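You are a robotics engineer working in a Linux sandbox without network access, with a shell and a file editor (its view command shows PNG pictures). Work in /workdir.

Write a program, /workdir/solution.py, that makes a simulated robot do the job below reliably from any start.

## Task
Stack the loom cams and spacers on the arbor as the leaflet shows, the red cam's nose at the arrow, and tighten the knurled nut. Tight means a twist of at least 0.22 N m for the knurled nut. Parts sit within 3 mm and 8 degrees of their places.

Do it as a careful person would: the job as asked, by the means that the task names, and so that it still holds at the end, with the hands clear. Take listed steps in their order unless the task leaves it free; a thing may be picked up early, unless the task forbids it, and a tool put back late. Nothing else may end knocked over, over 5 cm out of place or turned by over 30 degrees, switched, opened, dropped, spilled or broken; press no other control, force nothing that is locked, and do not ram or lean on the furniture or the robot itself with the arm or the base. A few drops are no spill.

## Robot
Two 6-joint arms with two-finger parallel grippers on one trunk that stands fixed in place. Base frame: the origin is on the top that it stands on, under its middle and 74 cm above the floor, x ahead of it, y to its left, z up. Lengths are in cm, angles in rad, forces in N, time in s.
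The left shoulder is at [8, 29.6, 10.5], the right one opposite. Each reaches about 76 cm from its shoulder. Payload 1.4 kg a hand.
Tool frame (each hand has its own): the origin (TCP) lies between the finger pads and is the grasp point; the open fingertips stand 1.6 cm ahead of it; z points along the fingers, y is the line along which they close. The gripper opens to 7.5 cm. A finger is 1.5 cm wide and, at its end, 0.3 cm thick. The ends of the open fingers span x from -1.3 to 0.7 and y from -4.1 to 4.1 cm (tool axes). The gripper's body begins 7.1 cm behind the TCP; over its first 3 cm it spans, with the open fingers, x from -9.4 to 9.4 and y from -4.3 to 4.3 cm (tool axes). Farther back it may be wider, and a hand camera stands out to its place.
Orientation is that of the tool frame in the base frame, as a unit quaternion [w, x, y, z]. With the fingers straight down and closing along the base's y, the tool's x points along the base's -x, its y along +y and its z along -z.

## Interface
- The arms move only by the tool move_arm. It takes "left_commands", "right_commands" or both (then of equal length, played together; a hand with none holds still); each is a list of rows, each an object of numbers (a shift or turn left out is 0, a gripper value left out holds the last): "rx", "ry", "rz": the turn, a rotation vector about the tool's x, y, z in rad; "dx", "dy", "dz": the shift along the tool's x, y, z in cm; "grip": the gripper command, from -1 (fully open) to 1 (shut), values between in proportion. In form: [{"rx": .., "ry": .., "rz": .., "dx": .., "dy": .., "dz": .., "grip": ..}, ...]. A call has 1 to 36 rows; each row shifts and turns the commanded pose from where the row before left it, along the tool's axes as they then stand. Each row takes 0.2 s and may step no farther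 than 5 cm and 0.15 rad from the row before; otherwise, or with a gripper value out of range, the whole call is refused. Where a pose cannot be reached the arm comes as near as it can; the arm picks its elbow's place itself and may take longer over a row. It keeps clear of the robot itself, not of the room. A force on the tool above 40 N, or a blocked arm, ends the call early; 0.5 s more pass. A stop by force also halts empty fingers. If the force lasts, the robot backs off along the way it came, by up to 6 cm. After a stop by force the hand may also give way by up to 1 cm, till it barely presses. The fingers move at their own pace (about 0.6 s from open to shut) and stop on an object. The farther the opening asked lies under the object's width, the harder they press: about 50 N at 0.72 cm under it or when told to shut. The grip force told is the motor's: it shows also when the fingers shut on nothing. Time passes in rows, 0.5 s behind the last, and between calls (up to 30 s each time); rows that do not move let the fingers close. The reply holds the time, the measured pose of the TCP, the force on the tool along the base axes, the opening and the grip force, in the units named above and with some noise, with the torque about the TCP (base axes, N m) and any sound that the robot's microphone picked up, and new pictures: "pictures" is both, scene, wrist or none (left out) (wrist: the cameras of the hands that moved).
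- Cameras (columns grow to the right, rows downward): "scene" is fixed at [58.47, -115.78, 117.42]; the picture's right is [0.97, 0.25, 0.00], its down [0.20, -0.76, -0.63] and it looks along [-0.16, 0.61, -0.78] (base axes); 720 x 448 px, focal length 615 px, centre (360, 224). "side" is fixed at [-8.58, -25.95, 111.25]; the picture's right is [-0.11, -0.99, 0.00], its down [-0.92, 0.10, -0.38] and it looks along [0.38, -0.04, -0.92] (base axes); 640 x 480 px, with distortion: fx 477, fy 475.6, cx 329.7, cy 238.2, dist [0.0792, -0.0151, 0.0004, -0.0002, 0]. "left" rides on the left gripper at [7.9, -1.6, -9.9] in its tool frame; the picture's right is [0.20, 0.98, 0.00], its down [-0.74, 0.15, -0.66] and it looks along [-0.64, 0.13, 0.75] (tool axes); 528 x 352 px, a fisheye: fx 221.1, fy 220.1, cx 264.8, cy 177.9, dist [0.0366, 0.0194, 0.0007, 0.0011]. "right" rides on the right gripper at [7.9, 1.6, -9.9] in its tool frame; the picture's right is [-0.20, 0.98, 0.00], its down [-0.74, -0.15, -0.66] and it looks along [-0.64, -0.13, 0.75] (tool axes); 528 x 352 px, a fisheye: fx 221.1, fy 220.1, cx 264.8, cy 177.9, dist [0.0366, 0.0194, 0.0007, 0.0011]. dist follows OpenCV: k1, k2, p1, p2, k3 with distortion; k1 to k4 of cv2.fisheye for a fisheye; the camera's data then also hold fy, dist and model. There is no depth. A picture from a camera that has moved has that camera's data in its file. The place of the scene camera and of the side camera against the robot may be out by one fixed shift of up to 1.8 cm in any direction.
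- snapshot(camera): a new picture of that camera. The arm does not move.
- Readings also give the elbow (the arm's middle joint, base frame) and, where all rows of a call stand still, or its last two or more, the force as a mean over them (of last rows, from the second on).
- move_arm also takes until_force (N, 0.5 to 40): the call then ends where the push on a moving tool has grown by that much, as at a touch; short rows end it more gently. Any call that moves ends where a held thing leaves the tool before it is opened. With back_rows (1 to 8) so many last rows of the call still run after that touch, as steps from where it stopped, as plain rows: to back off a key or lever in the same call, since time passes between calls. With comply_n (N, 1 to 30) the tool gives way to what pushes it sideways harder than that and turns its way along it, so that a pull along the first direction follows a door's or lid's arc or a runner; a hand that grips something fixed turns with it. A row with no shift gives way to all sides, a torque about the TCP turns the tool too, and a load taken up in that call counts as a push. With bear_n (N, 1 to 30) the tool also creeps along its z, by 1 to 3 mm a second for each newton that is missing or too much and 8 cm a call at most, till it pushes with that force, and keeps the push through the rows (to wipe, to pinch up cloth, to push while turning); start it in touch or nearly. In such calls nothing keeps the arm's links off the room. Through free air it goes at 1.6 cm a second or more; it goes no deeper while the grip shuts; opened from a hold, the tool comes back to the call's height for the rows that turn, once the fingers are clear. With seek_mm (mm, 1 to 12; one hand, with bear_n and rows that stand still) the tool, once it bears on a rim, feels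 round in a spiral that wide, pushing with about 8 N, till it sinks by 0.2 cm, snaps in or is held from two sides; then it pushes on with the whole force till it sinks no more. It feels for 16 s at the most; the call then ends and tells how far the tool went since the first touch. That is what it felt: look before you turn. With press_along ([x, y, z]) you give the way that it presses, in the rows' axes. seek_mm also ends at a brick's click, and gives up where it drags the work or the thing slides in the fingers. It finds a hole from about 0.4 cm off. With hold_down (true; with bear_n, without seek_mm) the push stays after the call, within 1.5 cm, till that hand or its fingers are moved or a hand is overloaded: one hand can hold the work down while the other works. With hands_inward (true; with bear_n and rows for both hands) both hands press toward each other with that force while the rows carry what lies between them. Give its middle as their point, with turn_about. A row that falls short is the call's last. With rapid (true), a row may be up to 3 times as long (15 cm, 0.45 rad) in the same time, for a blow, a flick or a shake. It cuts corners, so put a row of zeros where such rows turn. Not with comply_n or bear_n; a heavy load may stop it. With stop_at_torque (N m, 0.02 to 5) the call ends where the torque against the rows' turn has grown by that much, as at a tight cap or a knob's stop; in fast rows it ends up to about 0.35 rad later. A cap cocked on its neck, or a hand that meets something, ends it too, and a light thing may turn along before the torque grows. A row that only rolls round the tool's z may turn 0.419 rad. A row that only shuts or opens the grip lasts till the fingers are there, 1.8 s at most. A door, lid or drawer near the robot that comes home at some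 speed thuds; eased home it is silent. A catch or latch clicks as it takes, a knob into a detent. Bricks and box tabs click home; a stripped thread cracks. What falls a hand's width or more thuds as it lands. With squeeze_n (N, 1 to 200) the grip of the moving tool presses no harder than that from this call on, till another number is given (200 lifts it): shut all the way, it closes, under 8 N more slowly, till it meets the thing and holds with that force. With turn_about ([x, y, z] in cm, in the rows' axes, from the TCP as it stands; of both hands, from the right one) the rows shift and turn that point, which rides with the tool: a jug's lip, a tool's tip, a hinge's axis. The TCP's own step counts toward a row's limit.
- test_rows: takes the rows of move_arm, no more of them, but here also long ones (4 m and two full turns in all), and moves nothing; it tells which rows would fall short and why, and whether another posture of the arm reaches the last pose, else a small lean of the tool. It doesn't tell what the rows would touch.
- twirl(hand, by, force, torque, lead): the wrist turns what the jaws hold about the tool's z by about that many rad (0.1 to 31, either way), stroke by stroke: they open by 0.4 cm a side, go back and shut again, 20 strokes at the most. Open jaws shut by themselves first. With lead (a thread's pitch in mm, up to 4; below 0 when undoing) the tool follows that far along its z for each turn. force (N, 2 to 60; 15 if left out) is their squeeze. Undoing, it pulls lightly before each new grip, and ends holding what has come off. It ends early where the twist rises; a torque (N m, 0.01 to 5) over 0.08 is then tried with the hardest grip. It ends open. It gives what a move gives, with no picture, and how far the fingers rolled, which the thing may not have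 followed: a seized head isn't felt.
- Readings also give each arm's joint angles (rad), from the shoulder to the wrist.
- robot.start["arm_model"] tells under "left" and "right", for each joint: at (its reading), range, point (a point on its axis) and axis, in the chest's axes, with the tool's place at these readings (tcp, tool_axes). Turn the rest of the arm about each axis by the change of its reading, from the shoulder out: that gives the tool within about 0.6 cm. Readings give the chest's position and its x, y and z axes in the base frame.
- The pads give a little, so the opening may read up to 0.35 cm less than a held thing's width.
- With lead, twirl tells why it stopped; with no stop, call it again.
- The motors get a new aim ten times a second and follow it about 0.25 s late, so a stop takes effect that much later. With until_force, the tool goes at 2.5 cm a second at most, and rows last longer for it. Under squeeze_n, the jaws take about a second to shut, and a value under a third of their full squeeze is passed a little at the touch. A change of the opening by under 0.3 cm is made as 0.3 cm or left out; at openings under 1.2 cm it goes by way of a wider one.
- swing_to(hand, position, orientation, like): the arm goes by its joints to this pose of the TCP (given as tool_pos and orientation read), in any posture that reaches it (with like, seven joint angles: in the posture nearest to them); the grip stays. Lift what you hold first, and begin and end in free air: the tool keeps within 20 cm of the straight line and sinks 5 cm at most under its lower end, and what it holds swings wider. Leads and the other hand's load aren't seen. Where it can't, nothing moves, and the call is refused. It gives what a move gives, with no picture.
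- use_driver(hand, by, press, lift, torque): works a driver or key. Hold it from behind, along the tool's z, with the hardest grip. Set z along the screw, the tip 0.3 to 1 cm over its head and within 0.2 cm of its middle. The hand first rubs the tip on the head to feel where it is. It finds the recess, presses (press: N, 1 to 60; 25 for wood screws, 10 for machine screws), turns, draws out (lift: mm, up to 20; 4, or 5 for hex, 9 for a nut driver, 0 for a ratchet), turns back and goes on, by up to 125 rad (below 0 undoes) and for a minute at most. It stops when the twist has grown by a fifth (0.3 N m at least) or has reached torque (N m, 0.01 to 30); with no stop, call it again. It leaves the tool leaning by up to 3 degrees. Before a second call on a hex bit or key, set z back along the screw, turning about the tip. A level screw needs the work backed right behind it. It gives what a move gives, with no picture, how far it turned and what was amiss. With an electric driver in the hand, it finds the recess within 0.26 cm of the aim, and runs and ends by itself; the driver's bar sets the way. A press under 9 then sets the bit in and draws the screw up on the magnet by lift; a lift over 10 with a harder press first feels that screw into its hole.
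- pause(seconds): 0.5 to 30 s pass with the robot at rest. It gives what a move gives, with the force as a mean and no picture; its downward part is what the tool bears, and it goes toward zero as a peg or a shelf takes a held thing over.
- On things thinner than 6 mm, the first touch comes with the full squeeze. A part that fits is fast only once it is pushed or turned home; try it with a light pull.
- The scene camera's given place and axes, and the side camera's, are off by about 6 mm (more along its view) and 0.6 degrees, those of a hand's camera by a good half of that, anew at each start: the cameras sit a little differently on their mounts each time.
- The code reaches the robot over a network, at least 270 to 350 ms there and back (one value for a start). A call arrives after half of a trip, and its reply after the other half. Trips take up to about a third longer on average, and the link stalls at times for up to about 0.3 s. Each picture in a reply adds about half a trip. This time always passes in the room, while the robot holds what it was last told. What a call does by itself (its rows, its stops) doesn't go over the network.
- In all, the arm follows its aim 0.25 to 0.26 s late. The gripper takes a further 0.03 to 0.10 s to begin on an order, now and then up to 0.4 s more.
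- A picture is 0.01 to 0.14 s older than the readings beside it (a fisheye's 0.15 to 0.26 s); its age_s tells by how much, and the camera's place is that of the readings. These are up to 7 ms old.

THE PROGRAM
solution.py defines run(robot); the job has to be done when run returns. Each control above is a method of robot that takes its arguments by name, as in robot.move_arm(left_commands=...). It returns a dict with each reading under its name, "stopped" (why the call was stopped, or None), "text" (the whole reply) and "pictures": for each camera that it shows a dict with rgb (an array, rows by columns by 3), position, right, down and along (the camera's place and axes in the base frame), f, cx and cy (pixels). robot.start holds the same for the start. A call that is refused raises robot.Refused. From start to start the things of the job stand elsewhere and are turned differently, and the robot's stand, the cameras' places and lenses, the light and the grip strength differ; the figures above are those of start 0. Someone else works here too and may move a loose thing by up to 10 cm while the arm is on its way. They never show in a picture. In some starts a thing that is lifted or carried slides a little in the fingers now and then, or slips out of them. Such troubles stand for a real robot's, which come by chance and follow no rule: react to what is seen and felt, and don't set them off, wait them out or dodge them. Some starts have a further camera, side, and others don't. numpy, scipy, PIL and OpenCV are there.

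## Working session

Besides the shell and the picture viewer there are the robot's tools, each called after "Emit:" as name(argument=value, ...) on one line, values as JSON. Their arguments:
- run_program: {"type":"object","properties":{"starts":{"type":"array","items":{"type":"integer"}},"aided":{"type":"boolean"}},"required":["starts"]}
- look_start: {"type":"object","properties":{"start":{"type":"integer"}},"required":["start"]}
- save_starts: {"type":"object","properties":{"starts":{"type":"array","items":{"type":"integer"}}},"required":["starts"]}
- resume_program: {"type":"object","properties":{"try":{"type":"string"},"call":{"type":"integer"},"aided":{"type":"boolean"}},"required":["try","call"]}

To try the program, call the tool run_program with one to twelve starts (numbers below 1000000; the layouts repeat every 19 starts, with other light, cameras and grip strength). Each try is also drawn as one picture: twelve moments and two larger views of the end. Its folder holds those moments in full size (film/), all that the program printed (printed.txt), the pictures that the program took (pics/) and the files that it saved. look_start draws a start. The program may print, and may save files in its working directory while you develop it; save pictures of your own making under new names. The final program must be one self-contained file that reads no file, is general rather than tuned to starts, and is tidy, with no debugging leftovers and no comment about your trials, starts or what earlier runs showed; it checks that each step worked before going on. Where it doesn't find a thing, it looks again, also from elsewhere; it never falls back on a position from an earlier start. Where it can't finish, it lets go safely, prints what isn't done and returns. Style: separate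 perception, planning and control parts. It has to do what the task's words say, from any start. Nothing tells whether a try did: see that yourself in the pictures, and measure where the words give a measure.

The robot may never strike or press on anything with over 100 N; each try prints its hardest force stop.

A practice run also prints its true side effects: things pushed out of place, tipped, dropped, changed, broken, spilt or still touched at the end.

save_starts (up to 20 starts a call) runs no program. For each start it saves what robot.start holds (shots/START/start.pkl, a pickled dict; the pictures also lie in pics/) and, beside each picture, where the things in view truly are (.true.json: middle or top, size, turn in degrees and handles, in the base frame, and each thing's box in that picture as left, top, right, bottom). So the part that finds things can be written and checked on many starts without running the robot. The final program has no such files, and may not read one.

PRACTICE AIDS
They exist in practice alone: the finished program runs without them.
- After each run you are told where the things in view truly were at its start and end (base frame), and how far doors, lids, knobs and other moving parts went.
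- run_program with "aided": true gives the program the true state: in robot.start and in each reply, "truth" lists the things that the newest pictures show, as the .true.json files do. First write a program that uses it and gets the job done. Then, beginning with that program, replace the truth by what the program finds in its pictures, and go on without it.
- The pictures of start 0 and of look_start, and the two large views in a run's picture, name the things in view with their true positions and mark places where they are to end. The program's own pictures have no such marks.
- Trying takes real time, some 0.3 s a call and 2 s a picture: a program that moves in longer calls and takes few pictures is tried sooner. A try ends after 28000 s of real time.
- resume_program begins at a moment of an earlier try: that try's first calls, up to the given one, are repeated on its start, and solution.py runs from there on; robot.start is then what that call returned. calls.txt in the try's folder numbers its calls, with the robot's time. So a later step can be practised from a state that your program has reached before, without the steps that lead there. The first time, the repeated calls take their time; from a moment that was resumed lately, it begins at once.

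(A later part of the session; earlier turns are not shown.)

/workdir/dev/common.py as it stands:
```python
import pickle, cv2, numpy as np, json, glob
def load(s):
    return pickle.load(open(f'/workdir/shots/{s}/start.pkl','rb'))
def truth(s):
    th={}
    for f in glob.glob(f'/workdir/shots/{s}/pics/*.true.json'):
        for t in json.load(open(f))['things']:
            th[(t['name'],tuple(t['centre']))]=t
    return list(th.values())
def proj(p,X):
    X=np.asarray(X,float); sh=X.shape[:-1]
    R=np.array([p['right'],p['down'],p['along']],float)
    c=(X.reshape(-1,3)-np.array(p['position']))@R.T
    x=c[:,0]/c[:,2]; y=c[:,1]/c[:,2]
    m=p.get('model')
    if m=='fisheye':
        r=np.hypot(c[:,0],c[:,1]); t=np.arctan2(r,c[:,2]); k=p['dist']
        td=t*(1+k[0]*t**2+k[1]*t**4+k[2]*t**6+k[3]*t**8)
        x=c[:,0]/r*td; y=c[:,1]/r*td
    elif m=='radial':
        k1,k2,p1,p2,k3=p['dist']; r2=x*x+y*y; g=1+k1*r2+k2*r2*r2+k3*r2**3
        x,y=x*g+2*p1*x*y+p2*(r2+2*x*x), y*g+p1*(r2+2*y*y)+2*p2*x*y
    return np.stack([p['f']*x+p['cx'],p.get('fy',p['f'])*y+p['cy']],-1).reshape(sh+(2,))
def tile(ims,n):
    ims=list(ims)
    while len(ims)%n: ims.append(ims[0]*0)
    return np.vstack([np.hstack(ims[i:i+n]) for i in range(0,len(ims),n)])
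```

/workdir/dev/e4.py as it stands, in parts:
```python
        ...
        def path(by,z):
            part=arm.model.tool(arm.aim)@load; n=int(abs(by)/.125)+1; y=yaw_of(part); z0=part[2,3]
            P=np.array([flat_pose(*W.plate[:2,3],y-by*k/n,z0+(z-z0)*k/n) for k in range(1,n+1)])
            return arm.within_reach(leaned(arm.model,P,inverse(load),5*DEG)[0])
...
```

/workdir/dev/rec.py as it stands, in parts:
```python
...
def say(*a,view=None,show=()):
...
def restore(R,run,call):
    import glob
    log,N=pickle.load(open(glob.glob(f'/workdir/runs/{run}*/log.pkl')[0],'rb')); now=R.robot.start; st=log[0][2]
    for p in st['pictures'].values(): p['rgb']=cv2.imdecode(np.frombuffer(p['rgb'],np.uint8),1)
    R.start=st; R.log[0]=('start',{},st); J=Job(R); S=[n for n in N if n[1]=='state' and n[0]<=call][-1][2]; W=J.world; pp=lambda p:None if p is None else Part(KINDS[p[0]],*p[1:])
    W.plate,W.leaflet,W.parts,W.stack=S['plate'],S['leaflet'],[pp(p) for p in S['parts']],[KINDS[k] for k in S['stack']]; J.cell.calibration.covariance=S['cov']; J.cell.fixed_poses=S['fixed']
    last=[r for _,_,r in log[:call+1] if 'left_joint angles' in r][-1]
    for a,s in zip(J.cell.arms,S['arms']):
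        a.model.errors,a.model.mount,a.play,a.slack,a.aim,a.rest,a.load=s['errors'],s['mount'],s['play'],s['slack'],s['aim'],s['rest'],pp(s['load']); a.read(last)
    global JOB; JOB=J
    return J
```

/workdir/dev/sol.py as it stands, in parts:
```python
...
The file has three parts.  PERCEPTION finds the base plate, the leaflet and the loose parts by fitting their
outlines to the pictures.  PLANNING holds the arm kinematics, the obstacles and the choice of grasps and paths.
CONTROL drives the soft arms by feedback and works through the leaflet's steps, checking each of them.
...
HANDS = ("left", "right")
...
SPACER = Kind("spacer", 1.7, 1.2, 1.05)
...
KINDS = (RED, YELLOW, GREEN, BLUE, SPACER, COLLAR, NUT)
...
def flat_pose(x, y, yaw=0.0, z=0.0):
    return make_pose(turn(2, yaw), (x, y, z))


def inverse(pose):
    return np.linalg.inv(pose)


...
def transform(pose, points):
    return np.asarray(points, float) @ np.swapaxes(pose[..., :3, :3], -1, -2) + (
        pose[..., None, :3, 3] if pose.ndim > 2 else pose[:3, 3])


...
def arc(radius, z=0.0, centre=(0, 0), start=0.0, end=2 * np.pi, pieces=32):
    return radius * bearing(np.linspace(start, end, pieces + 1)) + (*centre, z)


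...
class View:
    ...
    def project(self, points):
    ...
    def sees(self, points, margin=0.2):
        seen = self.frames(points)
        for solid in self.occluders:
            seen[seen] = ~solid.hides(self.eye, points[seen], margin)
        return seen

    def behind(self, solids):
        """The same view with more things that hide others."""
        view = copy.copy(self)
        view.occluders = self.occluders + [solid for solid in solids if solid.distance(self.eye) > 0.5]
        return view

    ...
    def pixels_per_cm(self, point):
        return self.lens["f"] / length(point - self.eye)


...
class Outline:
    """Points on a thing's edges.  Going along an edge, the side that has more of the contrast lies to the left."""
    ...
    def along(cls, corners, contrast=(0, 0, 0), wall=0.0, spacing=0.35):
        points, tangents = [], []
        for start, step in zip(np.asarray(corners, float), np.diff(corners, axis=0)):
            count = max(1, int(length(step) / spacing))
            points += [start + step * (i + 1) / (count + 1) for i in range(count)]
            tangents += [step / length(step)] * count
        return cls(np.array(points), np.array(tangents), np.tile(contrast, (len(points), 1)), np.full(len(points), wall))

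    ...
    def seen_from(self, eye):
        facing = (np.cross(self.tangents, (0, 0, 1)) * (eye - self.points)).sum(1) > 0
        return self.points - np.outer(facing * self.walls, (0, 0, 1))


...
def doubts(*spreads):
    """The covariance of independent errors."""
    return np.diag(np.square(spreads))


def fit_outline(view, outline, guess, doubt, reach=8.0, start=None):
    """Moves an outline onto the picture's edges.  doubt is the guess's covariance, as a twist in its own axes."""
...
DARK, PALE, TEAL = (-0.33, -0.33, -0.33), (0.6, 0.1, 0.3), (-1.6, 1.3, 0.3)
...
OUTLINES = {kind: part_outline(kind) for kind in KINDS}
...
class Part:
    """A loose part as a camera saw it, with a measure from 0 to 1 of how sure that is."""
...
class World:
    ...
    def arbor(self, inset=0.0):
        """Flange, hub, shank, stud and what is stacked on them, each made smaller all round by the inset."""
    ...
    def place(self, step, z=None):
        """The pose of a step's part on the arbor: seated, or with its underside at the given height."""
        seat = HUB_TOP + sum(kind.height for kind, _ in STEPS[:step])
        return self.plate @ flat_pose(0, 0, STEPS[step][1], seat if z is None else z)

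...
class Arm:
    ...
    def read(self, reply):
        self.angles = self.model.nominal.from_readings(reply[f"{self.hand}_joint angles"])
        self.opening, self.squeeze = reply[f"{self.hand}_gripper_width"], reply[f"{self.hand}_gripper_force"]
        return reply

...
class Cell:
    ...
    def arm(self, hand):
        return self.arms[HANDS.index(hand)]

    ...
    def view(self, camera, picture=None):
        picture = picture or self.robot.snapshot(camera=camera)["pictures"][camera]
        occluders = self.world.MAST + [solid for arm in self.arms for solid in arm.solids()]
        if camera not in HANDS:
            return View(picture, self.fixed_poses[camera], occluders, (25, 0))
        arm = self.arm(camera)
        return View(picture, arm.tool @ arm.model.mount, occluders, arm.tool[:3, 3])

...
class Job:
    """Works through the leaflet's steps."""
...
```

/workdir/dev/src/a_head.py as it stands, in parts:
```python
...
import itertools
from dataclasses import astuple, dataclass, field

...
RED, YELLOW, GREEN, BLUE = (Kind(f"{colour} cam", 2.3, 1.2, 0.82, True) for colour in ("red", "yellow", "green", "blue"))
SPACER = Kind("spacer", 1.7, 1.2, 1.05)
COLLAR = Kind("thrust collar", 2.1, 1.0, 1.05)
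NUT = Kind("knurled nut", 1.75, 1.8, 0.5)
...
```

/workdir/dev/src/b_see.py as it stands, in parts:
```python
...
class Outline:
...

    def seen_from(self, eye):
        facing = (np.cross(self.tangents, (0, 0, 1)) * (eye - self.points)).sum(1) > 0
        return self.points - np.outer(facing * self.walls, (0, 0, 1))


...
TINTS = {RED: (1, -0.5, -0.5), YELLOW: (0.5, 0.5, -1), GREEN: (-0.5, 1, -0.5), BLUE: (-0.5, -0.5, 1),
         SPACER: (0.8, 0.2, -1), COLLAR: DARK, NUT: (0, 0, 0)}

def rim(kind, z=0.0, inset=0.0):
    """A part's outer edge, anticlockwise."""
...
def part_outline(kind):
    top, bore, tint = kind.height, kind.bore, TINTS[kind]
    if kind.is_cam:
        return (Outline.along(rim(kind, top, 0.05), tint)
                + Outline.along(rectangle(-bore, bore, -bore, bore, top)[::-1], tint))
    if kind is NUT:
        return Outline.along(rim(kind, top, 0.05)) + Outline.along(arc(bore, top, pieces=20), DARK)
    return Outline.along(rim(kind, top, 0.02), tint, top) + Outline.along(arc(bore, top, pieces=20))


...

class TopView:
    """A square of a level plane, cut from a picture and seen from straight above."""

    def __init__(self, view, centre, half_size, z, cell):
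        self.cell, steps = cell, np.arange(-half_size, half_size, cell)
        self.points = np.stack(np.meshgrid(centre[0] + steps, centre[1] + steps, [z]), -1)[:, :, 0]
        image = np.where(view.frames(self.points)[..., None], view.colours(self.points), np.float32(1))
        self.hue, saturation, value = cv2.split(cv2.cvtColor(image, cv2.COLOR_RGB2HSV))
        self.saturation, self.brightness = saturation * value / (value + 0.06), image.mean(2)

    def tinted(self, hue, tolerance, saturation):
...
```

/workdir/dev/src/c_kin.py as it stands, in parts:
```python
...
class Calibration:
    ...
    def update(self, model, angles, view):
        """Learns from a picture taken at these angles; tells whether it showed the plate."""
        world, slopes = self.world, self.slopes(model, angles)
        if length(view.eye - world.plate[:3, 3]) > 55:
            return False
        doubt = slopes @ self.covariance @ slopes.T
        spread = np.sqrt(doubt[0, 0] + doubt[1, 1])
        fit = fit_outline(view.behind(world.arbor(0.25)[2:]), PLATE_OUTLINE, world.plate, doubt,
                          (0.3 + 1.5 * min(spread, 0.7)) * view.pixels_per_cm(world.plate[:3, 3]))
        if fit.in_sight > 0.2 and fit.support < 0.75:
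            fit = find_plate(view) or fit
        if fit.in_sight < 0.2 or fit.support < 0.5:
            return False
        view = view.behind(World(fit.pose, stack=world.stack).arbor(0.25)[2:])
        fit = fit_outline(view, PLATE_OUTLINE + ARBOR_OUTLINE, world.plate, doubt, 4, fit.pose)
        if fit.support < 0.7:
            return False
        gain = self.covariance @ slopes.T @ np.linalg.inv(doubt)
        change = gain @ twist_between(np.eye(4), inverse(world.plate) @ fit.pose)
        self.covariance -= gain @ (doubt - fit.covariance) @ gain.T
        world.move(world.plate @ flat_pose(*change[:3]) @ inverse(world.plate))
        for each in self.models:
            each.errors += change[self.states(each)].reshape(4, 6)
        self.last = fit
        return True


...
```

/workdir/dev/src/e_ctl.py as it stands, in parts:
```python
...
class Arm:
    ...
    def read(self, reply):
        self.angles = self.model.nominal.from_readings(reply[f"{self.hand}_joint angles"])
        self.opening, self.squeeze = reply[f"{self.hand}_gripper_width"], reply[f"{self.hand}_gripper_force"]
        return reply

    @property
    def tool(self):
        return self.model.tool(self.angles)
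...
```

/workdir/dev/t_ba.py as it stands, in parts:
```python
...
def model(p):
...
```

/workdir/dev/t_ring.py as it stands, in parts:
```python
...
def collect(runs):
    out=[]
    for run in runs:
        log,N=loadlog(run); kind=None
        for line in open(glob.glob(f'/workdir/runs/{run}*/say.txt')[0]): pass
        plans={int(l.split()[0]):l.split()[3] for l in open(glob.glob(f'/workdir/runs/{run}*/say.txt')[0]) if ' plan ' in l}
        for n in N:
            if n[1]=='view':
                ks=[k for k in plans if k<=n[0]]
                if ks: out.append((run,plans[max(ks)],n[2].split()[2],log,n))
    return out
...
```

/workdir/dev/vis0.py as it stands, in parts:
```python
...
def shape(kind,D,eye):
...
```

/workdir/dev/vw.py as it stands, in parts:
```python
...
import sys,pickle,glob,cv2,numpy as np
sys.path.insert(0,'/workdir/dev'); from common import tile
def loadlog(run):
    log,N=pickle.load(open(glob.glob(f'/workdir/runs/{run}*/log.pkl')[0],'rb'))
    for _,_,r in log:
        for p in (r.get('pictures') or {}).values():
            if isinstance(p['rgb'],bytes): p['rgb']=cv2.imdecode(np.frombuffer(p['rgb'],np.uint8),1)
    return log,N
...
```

View /workdir/v/a.png

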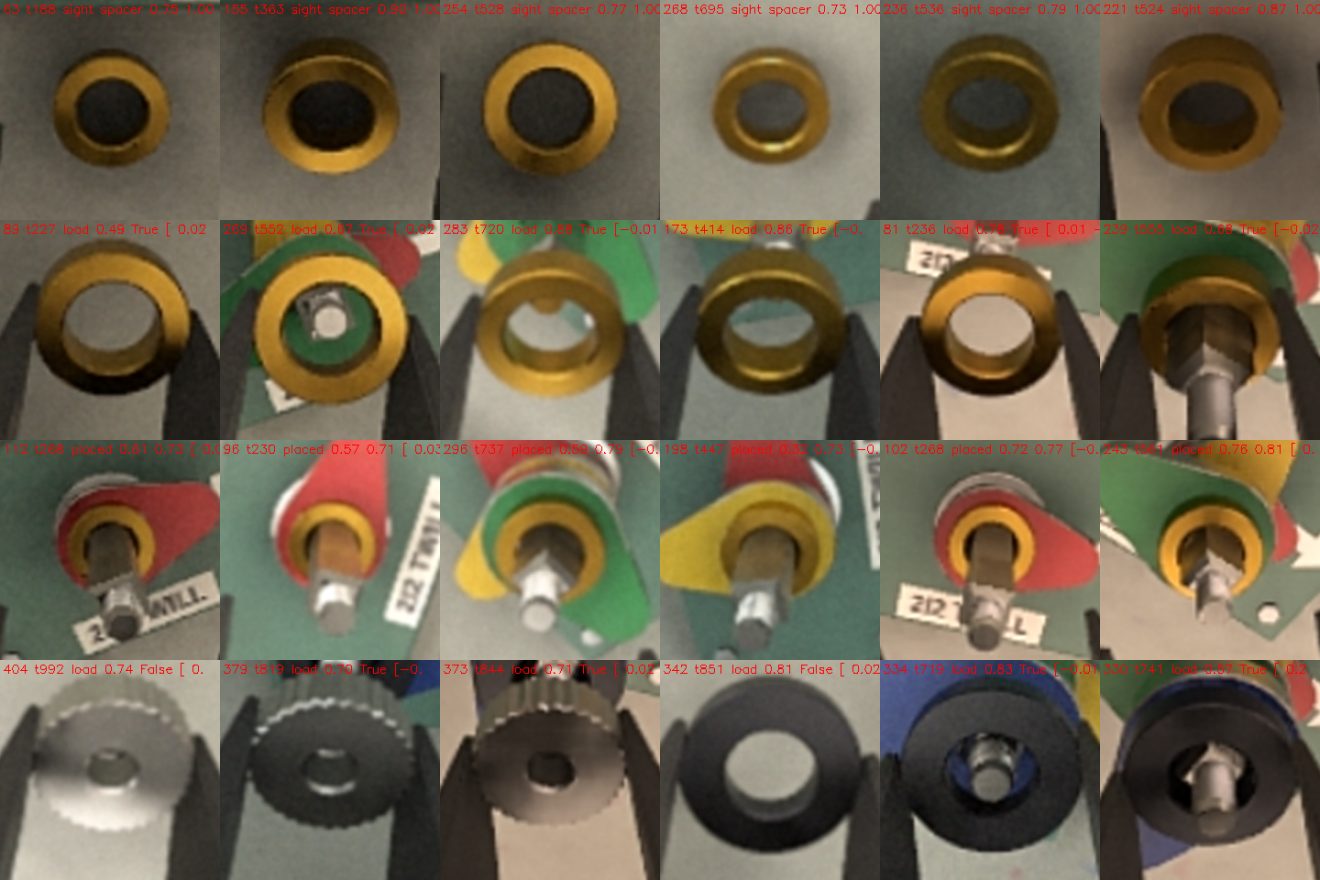

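```bash
cd /workdir; export OMP_NUM_THREADS=1 OPENBLAS_NUM_THREADS=1; cat > dev/off.py <<'EOF'
import sys,glob,pickle,types; sys.path.insert(0,'/workdir/dev')
from sol import *
import sol
from vw import loadlog
from common import tile
np.set_printoptions(precision=2,suppress=True,linewidth=200)
sol.say=lambda *a,**k:None
class Off:
    def __init__(s,run):
        s.run=run; s.log,s.N=loadlog(run); s.J=Job(types.SimpleNamespace(start=s.log[0][2]))
        s.lines=open(glob.glob(f'/workdir/runs/{run}*/say.txt')[0]).read().split('\n')
    def at(s,call,k=None):
        J=s.J; W=J.world; S=[n for n in (s.N if k is None else s.N[:k]) if n[1]=='state' and n[0]<=call][-1][2]; pp=lambda p:None if p is None else Part(KINDS[p[0]],*p[1:])
        W.plate,W.leaflet,W.parts,W.stack=S['plate'],S['leaflet'],[pp(p) for p in S['parts']],[KINDS[k] for k in S['stack']]; J.cell.calibration.covariance=S['cov'].copy(); J.cell.fixed_poses=S['fixed']
        last=[r for _,_,r in s.log[:call+1] if 'left_joint angles' in r][-1]
        for a,x in zip(J.cell.arms,S['arms']):
            a.model.errors,a.model.mount,a.play,a.slack,a.aim,a.rest,a.load=x['errors'].copy(),x['mount'],x['play'],x['slack'],x['aim'],x['rest'],pp(x['load']); a.read(last)
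        j=call
        while not s.log[j][2].get('pictures'): j-=1
        cam,pic=list(s.log[j][2]['pictures'].items())[0]; s.truth=s.log[j][2].get('truth'); s.arm=J.cell.arm(cam) if cam in HANDS else None
        return J.cell.view(cam,pic)
    def views(s,what):
        plans={int(l.split()[0]):l.split()[3] for l in s.lines if ' plan ' in l}
        for k,n in enumerate(s.N):
            if n[1]=='view' and n[2].split()[2]==what:
                ks=[c for c in plans if c<=n[0]]; yield (plans[max(ks)] if ks else None),n,s.at(n[0],k)
def overlay(view,shows,crop=40,size=220,text=''):
    sc=size/(2*crop); im=cv2.resize(np.ascontiguousarray(view.lens['rgb'][:,:,::-1]),None,fx=sc,fy=sc,interpolation=cv2.INTER_CUBIC); c=None
    for O,pose in shows:
        P=transform(pose,O.seen_from(transform(inverse(pose),view.eye))); U=view.project(P); c=U.mean(0) if c is None else c
        for u in U[view.sees(P)]:
            x,y=np.round((u+.5)*sc-.5).astype(int)
            if 0<=x<im.shape[1]-1 and 0<=y<im.shape[0]-1: im[y:y+2,x:x+2]=(255,0,255)
    im=cv2.getRectSubPix(im,(size,size),tuple(map(float,c*sc))); cv2.putText(im,text,(3,12),0,.4,(0,0,255)); return im
EOF
cat > dev/t_ring3.py <<'EOF'
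from off import *
D={}
for run in ['013_start13','013_start8','013_start15','013_start0']:
    o=Off(run)
    for what in ('sight','load','placed'):
        for kind,n,v in o.views(what):
            if kind in('spacer','thrust','knurled'):
                W=o.J.world; v=v.behind(W.arbor(.25)[2:4]); v.image=v.image.astype(np.float32)
                D.setdefault((kind,what),[]).append(dict(run=run,call=n[0],v=v,pose=n[5][0],tool=o.arm.tool,plate=W.plate.copy(),step=len(W.stack),truth=o.truth,place=W.place(len(W.stack))))
pickle.dump(D,open('/tmp/rings.pkl','wb')); print({k:len(x) for k,x in D.items()})
EOF
python dev/t_ring3.py 2>&1 | tail -3
cat > dev/t_ring4.py <<'EOF'
from off import *
D=pickle.load(open('/tmp/rings.pkl','rb'))
def ring(r,b,h,c,cb,wall=True):
    return Outline.along(arc(r,h),c,h)+Outline.along(arc(b,h,pieces=20)[::-1],cb,h*wall)
def ev(name,O,kind,what,ims=None):
    S=[];Z=[];X=[]
    for d in D[kind,what]:
        v=d['v']; p=d['pose']
        if what=='sight': g=flat_pose(*(p[:2,3]+rng.normal(0,.2,2))); f=fit_outline(v,O,g,doubts(.5,.5,.3,.015,.015,1e-3),.6*v.pixels_per_cm(p[:3,3])); z=f.pose[2,3]
        elif what=='load': f=fit_outline(v,O,p,doubts(.2,.2,.2,.02,.02,1e-3),5); z=(inverse(d['tool'])@f.pose)[2,3]
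        else: f=fit_outline(v,O,d['place'],doubts(.07,.07,.4,.02,.02,1e-3),5); z=f.pose[2,3]-d['place'][2,3]
        S.append(f.support); Z.append(z)
        if ims is not None: ims.append((f.support,overlay(v,[(O,f.pose)],text=f'{f.support:.2f} {z:.2f}')))
    print(f'{name:28s}',kind,what,'sup',np.percentile(S,[0,10,50,90]),'z',np.percentile(Z,[0,10,50,90,100]))
rng=np.random.default_rng(0); A=(0,0,0)
if __name__=='__main__':
  for what in ('sight','load','placed'):
    ev('old',OUTLINES[SPACER],'spacer',what)
    for nm,c in (('blue',(.2,0,-2)),('any',A)):
        for wall in (0,1):
            ev(f'{nm} wall{wall}',ring(1.68,1.1,1.2,c,c if wall else A,wall),'spacer',what)
EOF
python dev/t_ring4.py
```

```text
{('spacer', 'sight'): 52, ('spacer', 'load'): 75, ('spacer', 'placed'): 11, ('thrust', 'sight'): 14, ('knurled', 'sight'): 25, ('thrust', 'load'): 19, ('knurled', 'load'): 13, ('thrust', 'placed'): 3}
old                          spacer sight sup [0.17 0.52 0.76 0.92] z [-0.45 -0.31 -0.01  0.24  0.39]
blue wall0                   spacer sight sup [0.62 0.81 0.9  0.96] z [-0.25 -0.15  0.08  0.31  0.63]
blue wall1                   spacer sight sup [0.6  0.68 0.77 0.88] z [-0.29 -0.19  0.05  0.22  0.73]
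any wall0                    spacer sight sup [0.37 0.73 0.87 0.96] z [-0.45 -0.2   0.01  0.14  0.23]
any wall1                    spacer sight sup [0.37 0.56 0.81 0.92] z [-0.75 -0.3  -0.01  0.15  0.42]
old                          spacer load sup [0.38 0.49 0.76 0.88] z [1.38 1.53 1.68 1.93 1.99]
blue wall0                   spacer load sup [0.69 0.76 0.88 0.98] z [1.32 1.55 1.71 1.95 2.08]
blue wall1                   spacer load sup [0.45 0.59 0.85 0.93] z [1.37 1.58 1.74 1.96 2.12]
any wall0                    spacer load sup [0.63 0.77 0.89 0.97] z [1.59 1.63 1.71 1.98 2.06]
any wall1                    spacer load sup [0.52 0.76 0.88 0.93] z [1.52 1.66 1.73 2.   2.12]
old                          spacer placed sup [0.32 0.34 0.59 0.72] z [-0.11 -0.02  0.13  0.52  0.67]
blue wall0                   spacer placed sup [0.59 0.62 0.84 0.9 ] z [-0.03 -0.01  0.16  0.28  0.38]
blue wall1                   spacer placed sup [0.36 0.38 0.55 0.63] z [0.03 0.13 0.17 0.24 0.39]
any wall0                    spacer placed sup [0.7  0.73 0.82 0.95] z [-0.25 -0.2  -0.05  0.13  0.15]
any wall1                    spacer placed sup [0.63 0.68 0.79 0.92] z [-0.26 -0.24 -0.07  0.13  0.17]
```

```bash
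cd /workdir; export OMP_NUM_THREADS=1 OPENBLAS_NUM_THREADS=1; cat > dev/t_ring5.py <<'EOF'
from off import *
D=pickle.load(open('/tmp/rings.pkl','rb')); A=(0,0,0); rng=np.random.default_rng(0)
def ring(r,b,h,c,wall=1,cb=A): return Outline.along(arc(r,h),c,h*wall)+Outline.along(arc(b,h,pieces=20),cb)
def ev(name,O1,O2,kind,what,ims=None):
    S=[];Z=[];RR=[]
    for d in D[kind,what]:
        v=d['v']; p=d['pose']
        if what=='sight': g=flat_pose(*(p[:2,3]+rng.normal(0,.2,2))); db=doubts(.5,.5,.3,.015,.015,1e-3); re=.6*v.pixels_per_cm(p[:3,3])
        elif what=='load': g=p; db=doubts(.2,.2,.2,.02,.02,1e-3); re=5
        else: g=d['place']; db=doubts(.07,.07,.4,.02,.02,1e-3); re=5
        f=fit_outline(v,O1,g,db,re); f=fit_outline(v,O2,g,db,3,f.pose)
        z=f.pose[2,3] if what=='sight' else (inverse(d['tool'])@f.pose)[2,3] if what=='load' else f.pose[2,3]-g[2,3]
        S.append(f.support); Z.append(z)
        if ims is not None: ims.append((f.support,overlay(v,[(O2,f.pose)],text=f'{f.support:.2f} {z:.2f}')))
    print(f'{name:22s}',kind,what,'sup',np.percentile(S,[0,10,50,90]),'mean %.3f'%np.mean(S),'z',np.percentile(Z,[0,10,50,90,100]))
if __name__=='__main__':
    for r,b in ((1.68,1.05),(1.68,1.1),(1.68,1.15),(1.65,1.1),(1.71,1.1)):
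        for what in ('sight','load','placed'): ev(f'{r} {b}',ring(r,b,1.2,(.2,0,-2)),ring(r,b,1.2,A),'spacer',what)
    for r,b in ((2.08,1.05),(2.08,1.1),(2.05,1.1)):
        for what in ('sight','load','placed'): ev(f'{r} {b}',ring(r,b,1.0,DARK),ring(r,b,1.,A),'thrust',what)
    for r,b,w in ((1.7,.5,0),(1.7,.5,1),(1.74,.5,1),(1.7,.55,1)):
        for what in ('sight','load'): ev(f'{r} {b} {w}',ring(r,b,1.8,A,w,DARK),ring(r,b,1.8,A,w),'knurled',what)
EOF
python dev/t_ring5.py
```

```text
1.68 1.05              spacer sight sup [0.63 0.79 0.92 1.  ] mean 0.909 z [-0.43 -0.25  0.    0.18  0.29]
1.68 1.05              spacer load sup [0.61 0.68 0.81 0.9 ] mean 0.804 z [1.44 1.65 1.71 1.96 2.03]
1.68 1.05              spacer placed sup [0.7  0.71 0.78 0.95] mean 0.798 z [-0.27 -0.2  -0.08  0.11  0.16]
1.68 1.1               spacer sight sup [0.71 0.77 0.88 1.  ] mean 0.876 z [-0.41 -0.2   0.01  0.13  0.23]
1.68 1.1               spacer load sup [0.62 0.79 0.9  0.97] mean 0.880 z [1.43 1.62 1.71 1.98 2.06]
1.68 1.1               spacer placed sup [0.7  0.73 0.82 0.95] mean 0.821 z [-0.25 -0.2  -0.05  0.13  0.15]
1.68 1.15              spacer sight sup [0.65 0.79 0.9  0.94] mean 0.878 z [-0.54 -0.23 -0.04  0.1   0.2 ]
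1.68 1.15              spacer load sup [0.64 0.69 0.82 0.9 ] mean 0.810 z [1.46 1.65 1.73 1.97 2.12]
1.68 1.15              spacer placed sup [0.72 0.74 0.82 0.95] mean 0.833 z [-0.34 -0.23 -0.06  0.1   0.14]
1.65 1.1               spacer sight sup [0.67 0.81 0.9  0.96] mean 0.889 z [-0.18 -0.02  0.2   0.34  0.43]
1.65 1.1               spacer load sup [0.56 0.79 0.88 0.93] mean 0.870 z [1.28 1.5  1.57 1.84 1.97]
1.65 1.1               spacer placed sup [0.75 0.78 0.86 0.95] mean 0.858 z [-0.11 -0.04  0.07  0.27  0.31]
1.71 1.1               spacer sight sup [0.4  0.75 0.85 1.  ] mean 0.862 z [-0.64 -0.4  -0.19 -0.05  0.03]
1.71 1.1               spacer load sup [0.61 0.73 0.85 0.95] mean 0.841 z [1.58 1.7  1.85 2.09 2.17]
1.71 1.1               spacer placed sup [0.65 0.71 0.82 0.95] mean 0.814 z [-0.36 -0.33 -0.16  0.1   0.24]
2.08 1.05              thrust sight sup [0.75 0.83 0.92 0.99] mean 0.908 z [-0.26 -0.19  0.03  0.18  0.29]
2.08 1.05              thrust load sup [0.71 0.73 0.82 0.89] mean 0.825 z [1.35 1.47 1.63 1.89 1.9 ]
2.08 1.05              thrust placed sup [0.69 0.72 0.83 0.86] mean 0.795 z [0.14 0.15 0.16 0.25 0.27]
2.08 1.1               thrust sight sup [0.63 0.76 0.86 0.93] mean 0.841 z [-0.25 -0.19  0.03  0.18  0.3 ]
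2.08 1.1               thrust load sup [0.62 0.69 0.88 0.93] mean 0.837 z [1.42 1.57 1.62 1.88 1.9 ]
2.08 1.1               thrust placed sup [0.71 0.72 0.75 0.81] mean 0.764 z [0.04 0.06 0.14 0.16 0.16]
2.05 1.1               thrust sight sup [0.63 0.76 0.85 0.89] mean 0.834 z [-0.16 -0.12  0.22  0.36  0.39]
2.05 1.1               thrust load sup [0.62 0.65 0.86 0.92] mean 0.822 z [1.32 1.46 1.49 1.76 1.78]
2.05 1.1               thrust placed sup [0.69 0.71 0.77 0.82] mean 0.763 z [0.19 0.2  0.23 0.27 0.29]
1.7 0.5 0              knurled sight sup [0.67 0.69 0.85 0.95] mean 0.828 z [-0.19 -0.15  0.12  0.39  0.56]
1.7 0.5 0              knurled load sup [0.63 0.65 0.75 0.83] mean 0.761 z [1.62 1.62 1.68 2.01 2.01]
1.7 0.5 1              knurled sight sup [0.56 0.64 0.75 0.86] mean 0.745 z [-0.14 -0.04  0.33  0.58  0.61]
1.7 0.5 1              knurled load sup [0.57 0.57 0.62 0.7 ] mean 0.636 z [1.51 1.58 1.82 2.12 2.16]
1.74 0.5 1             knurled sight sup [0.62 0.65 0.75 0.86] mean 0.748 z [-0.24 -0.18  0.16  0.39  0.46]
1.74 0.5 1             knurled load sup [0.56 0.57 0.64 0.65] mean 0.623 z [1.6  1.63 1.82 2.17 2.28]
1.7 0.55 1             knurled sight sup [0.33 0.61 0.79 0.91] mean 0.762 z [-0.16  0.04  0.15  0.46  0.53]
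1.7 0.55 1             knurled load sup [0.51 0.6  0.7  0.79] mean 0.692 z [1.54 1.59 1.81 2.12 2.16]
```

```bash
cd /workdir; grep -h -B4 -A3 "CALL" runs/013_start8/say.txt | cut -c1-220; grep -h "TROUBLE" runs/013*/say.txt | cut -c1-150; cd dev; python - <<'EOF'
from vw import loadlog
log,N=loadlog('013_start8')
for i,(n,k,r) in enumerate(log):
    if r.get('stopped'): print(i,r['text'][:900]); print(len(k.get('left_commands',k.get('right_commands'))))
print([ {k:v for k,v in t.items()} for t in log[0][2]['truth']][:1])
EOF
```

```text
374 t926 miss 2.40 [-0.04 -0.02 -0.07]
376 t929 sight knurled nut 0.85 1.00 [-0.08  0.04  0.04 -0.39 -0.06 -0.  ] -0.06
376 t929 miss 0 [0.06 0.02 0.13]
377 t931 grip 3.43 56.00
380 t941 CALL move_arm stopped in row 11 (right hand): the held thing left the tool; the commanded pose is now the measured one []
380 t941 TROUBLE the right arm stopped short: stopped in row 11 (right hand): the held thing left the tool; the commanded pose is now the measured one
384 t947 plan knurled nut [ 22.41 -11.25  -0.08] left 0.00 0.69 None
389 t972 sight knurled nut 0.96 1.00 [ 0.09  0.02  0.43  0.1  -0.44 -0.  ] 0.35
69 t195 TROUBLE the spacer is not where it was seen
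226 t487 TROUBLE the spacer is not where it was seen
242 t510 TROUBLE the spacer is not where it was seen
275 t562 TROUBLE the spacer catches on the arbor
380 t941 TROUBLE the right arm stopped short: stopped in row 11 (right hand): the held thing left the tool; the commanded pose is now the measured one
380 t: 941.3
left_tool_pos: [1.6, 54.43, 22.74]
left_orientation: [-0.149, 0.746, -0.624, -0.175]
left_force: [-0.7, -1.1, -2.3]
left_ft_torque: [-0.06, 0.04, 0.0]
left_gripper_width: 5.77
left_gripper_force: 0.1
left_joint angles: [-1.752, -0.271, 0.0, 1.662, 1.286, 1.566, -0.003]
left_elbow: [6.9, 24.99, 35.89]
right_tool_pos: [23.78, -10.54, 7.02]
right_orientation: [-0.006, 0.221, 0.975, 0.009]
right_force: [1.0, 2.3, 1.3]
right_ft_torque: [0.02, 0.02, 0.01]
right_gripper_width: 0.0
right_gripper_force: 38.1
right_joint angles: [0.667, 0.049, 0.0, 1.998, 1.087, 1.55, 1.112]
right_elbow: [8.59, -28.0, 36.9]
right joints allow a turn about the tool's z of: [0.873, -3.316]
chest position: [-0.0, 0.02, 10.5]
chest axes: [[1.0, 0.0, 0.0], [0.0, 1.0, 0.0], [0.0, 0.0, 1.0]]
stopped in row 11 (right hand): the held thing left the tool; the commanded pose is now the measured one
19
[{'name': 'loom cam', 'centre': [34.0, 39.2, 0.6], 'size': [7.0, 4.6, 1.2], 'yaw': -105.0, 'tilt': 0, 'foot_top_z': [0.0, 1.2]}]
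```

```bash
cd /workdir; python - <<'EOF'
p='dev/src/b_see.py'; s=open(p).read()
s=s.replace('''    def seen_from(self, eye):''','''    def colourless(self):
        return replace(self, contrasts=0 * self.contrasts)

    def seen_from(self, eye):''')
s=s.replace("SPACER: (0.8, 0.2, -1), COLLAR","SPACER: (0.2, 0, -2), COLLAR")
s=s.replace("Outline.along(rim(kind, top, 0.05)) + Outline.along(arc(bore, top, pieces=20), DARK)","Outline.along(rim(kind, top, 0.03)) + Outline.along(arc(bore, top, pieces=20), DARK)")
s=s.replace('''

class TopView:''','''

def fit_part(view, kind, guess, doubt, reach, start=None):
    """Fits a part's outline.  The metal parts mirror what is round them, so in the end any edge counts for them."""
    fit = fit_outline(view, OUTLINES[kind], guess, doubt, reach, start)
    return fit if kind.is_cam else fit_outline(view, OUTLINES[kind].colourless(), guess, doubt, 3, fit.pose)


class TopView:''')
open(p,'w').write(s)
p='dev/src/a_head.py'; s=open(p).read()
s=s.replace("astuple, dataclass, field","astuple, dataclass, field, replace").replace('1.7, 1.2, 1.05)','1.7, 1.2, 1.08)').replace('2.1, 1.0, 1.05)','2.1, 1.0, 1.07)')
open(p,'w').write(s)
p='dev/src/c_kin.py'; s=open(p).read()
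s=s.replace("        self.last = fit\n","")
open(p,'w').write(s)
p='dev/src/e_ctl.py'; s=open(p).read()
s=s.replace('''        return reply

    @property
    def tool''','''        self.torque = reply[f"{self.hand}_ft_torque"][2]
        return reply

    @property
    def tool''')
open(p,'w').write(s)
EOF
cat dev/t_det.py
```

```text
import sys,pickle,time; sys.path.insert(0,'/workdir/dev')
from common import load,tile,truth
from sol import *
np.set_printoptions(precision=1,suppress=True,linewidth=200)
R=[]
for s in range(19):
    st=load(s); TR=truth(s); L=([t for t in TR if 'leaflet' in t['name']]+[dict(centre=[0,0],yaw=0)])[0]; Lp=flat_pose(*L['centre'][:2],L['yaw']*DEG); line=f'{s:2d}'
    M={h:ArmModel(st,h) for h in HANDS}; sol=World.MAST+[x for h in HANDS for x in M[h].solids(M[h].angles(read_pose(st,h)),7.5)]
    V={c:View(p,View.told_pose(p),sol,(25,0) if c[0]=='s' else st[c+'_tool_pos']) for c,p in st['pictures'].items()}
    F={c:find_plate(v) for c,v in V.items()}; F={c:f for c,f in F.items() if f}
    for c,f in F.items(): line+=f' | {c} {f.pose[:3,3]} {yaw_of(f.pose)/DEG:4.0f} {f.support:.2f} {f.in_sight:.2f}'
    print(line)
    if not F: continue
    W=World(plate=max(F.values(),key=lambda f:f.support*f.in_sight**.5).pose); W.plate=flat_pose(*W.plate[:2,3],yaw_of(W.plate)); line='   '; best=0
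    for c,v in V.items():
        t=time.time(); lp,sc=find_leaflet(v,W.plate@flat_pose(0,31),(22,10,16*DEG)); d=inverse(Lp)@lp; line+=f' | {c} {sc:.2f} {d[:2,3]} {yaw_of(d)/DEG:.0f} {time.time()-t:.1f}s'
        if sc>best: best=sc; W.leaflet=lp
    print(line)
    for c,v in V.items():
        v.occluders+=W.fixtures()[5:]+W.arbor()[2:]; t=time.time()
        for part,sc,fit in find_parts(v,W.plate[:3,3] if c[0]=='s' else st[c+'_tool_pos'],62 if c[0]=='s' else 35,W.resting_height):
            nm={SPACER:'cam spacer',COLLAR:'thrust collar',NUT:'knurled nut'}.get(part.kind,'loom cam')
            d=min(length(np.array(t['centre'][:2])-transform(part.pose,(1.2*part.kind.is_cam,0,0))[:2]) for t in TR if t['name']==nm)
            da=min(length(np.array(t['centre'][:2])-part.pose[:2,3]) for t in TR)
            R.append((s,c,part.kind.name,d,da,sc,fit.support,fit.in_sight,v.pixels_per_cm(part.pose[:3,3]),part.pose[:3,3],v.project(part.pose[:3,3])))
pickle.dump(R,open('/tmp/det.pkl','wb'))
```

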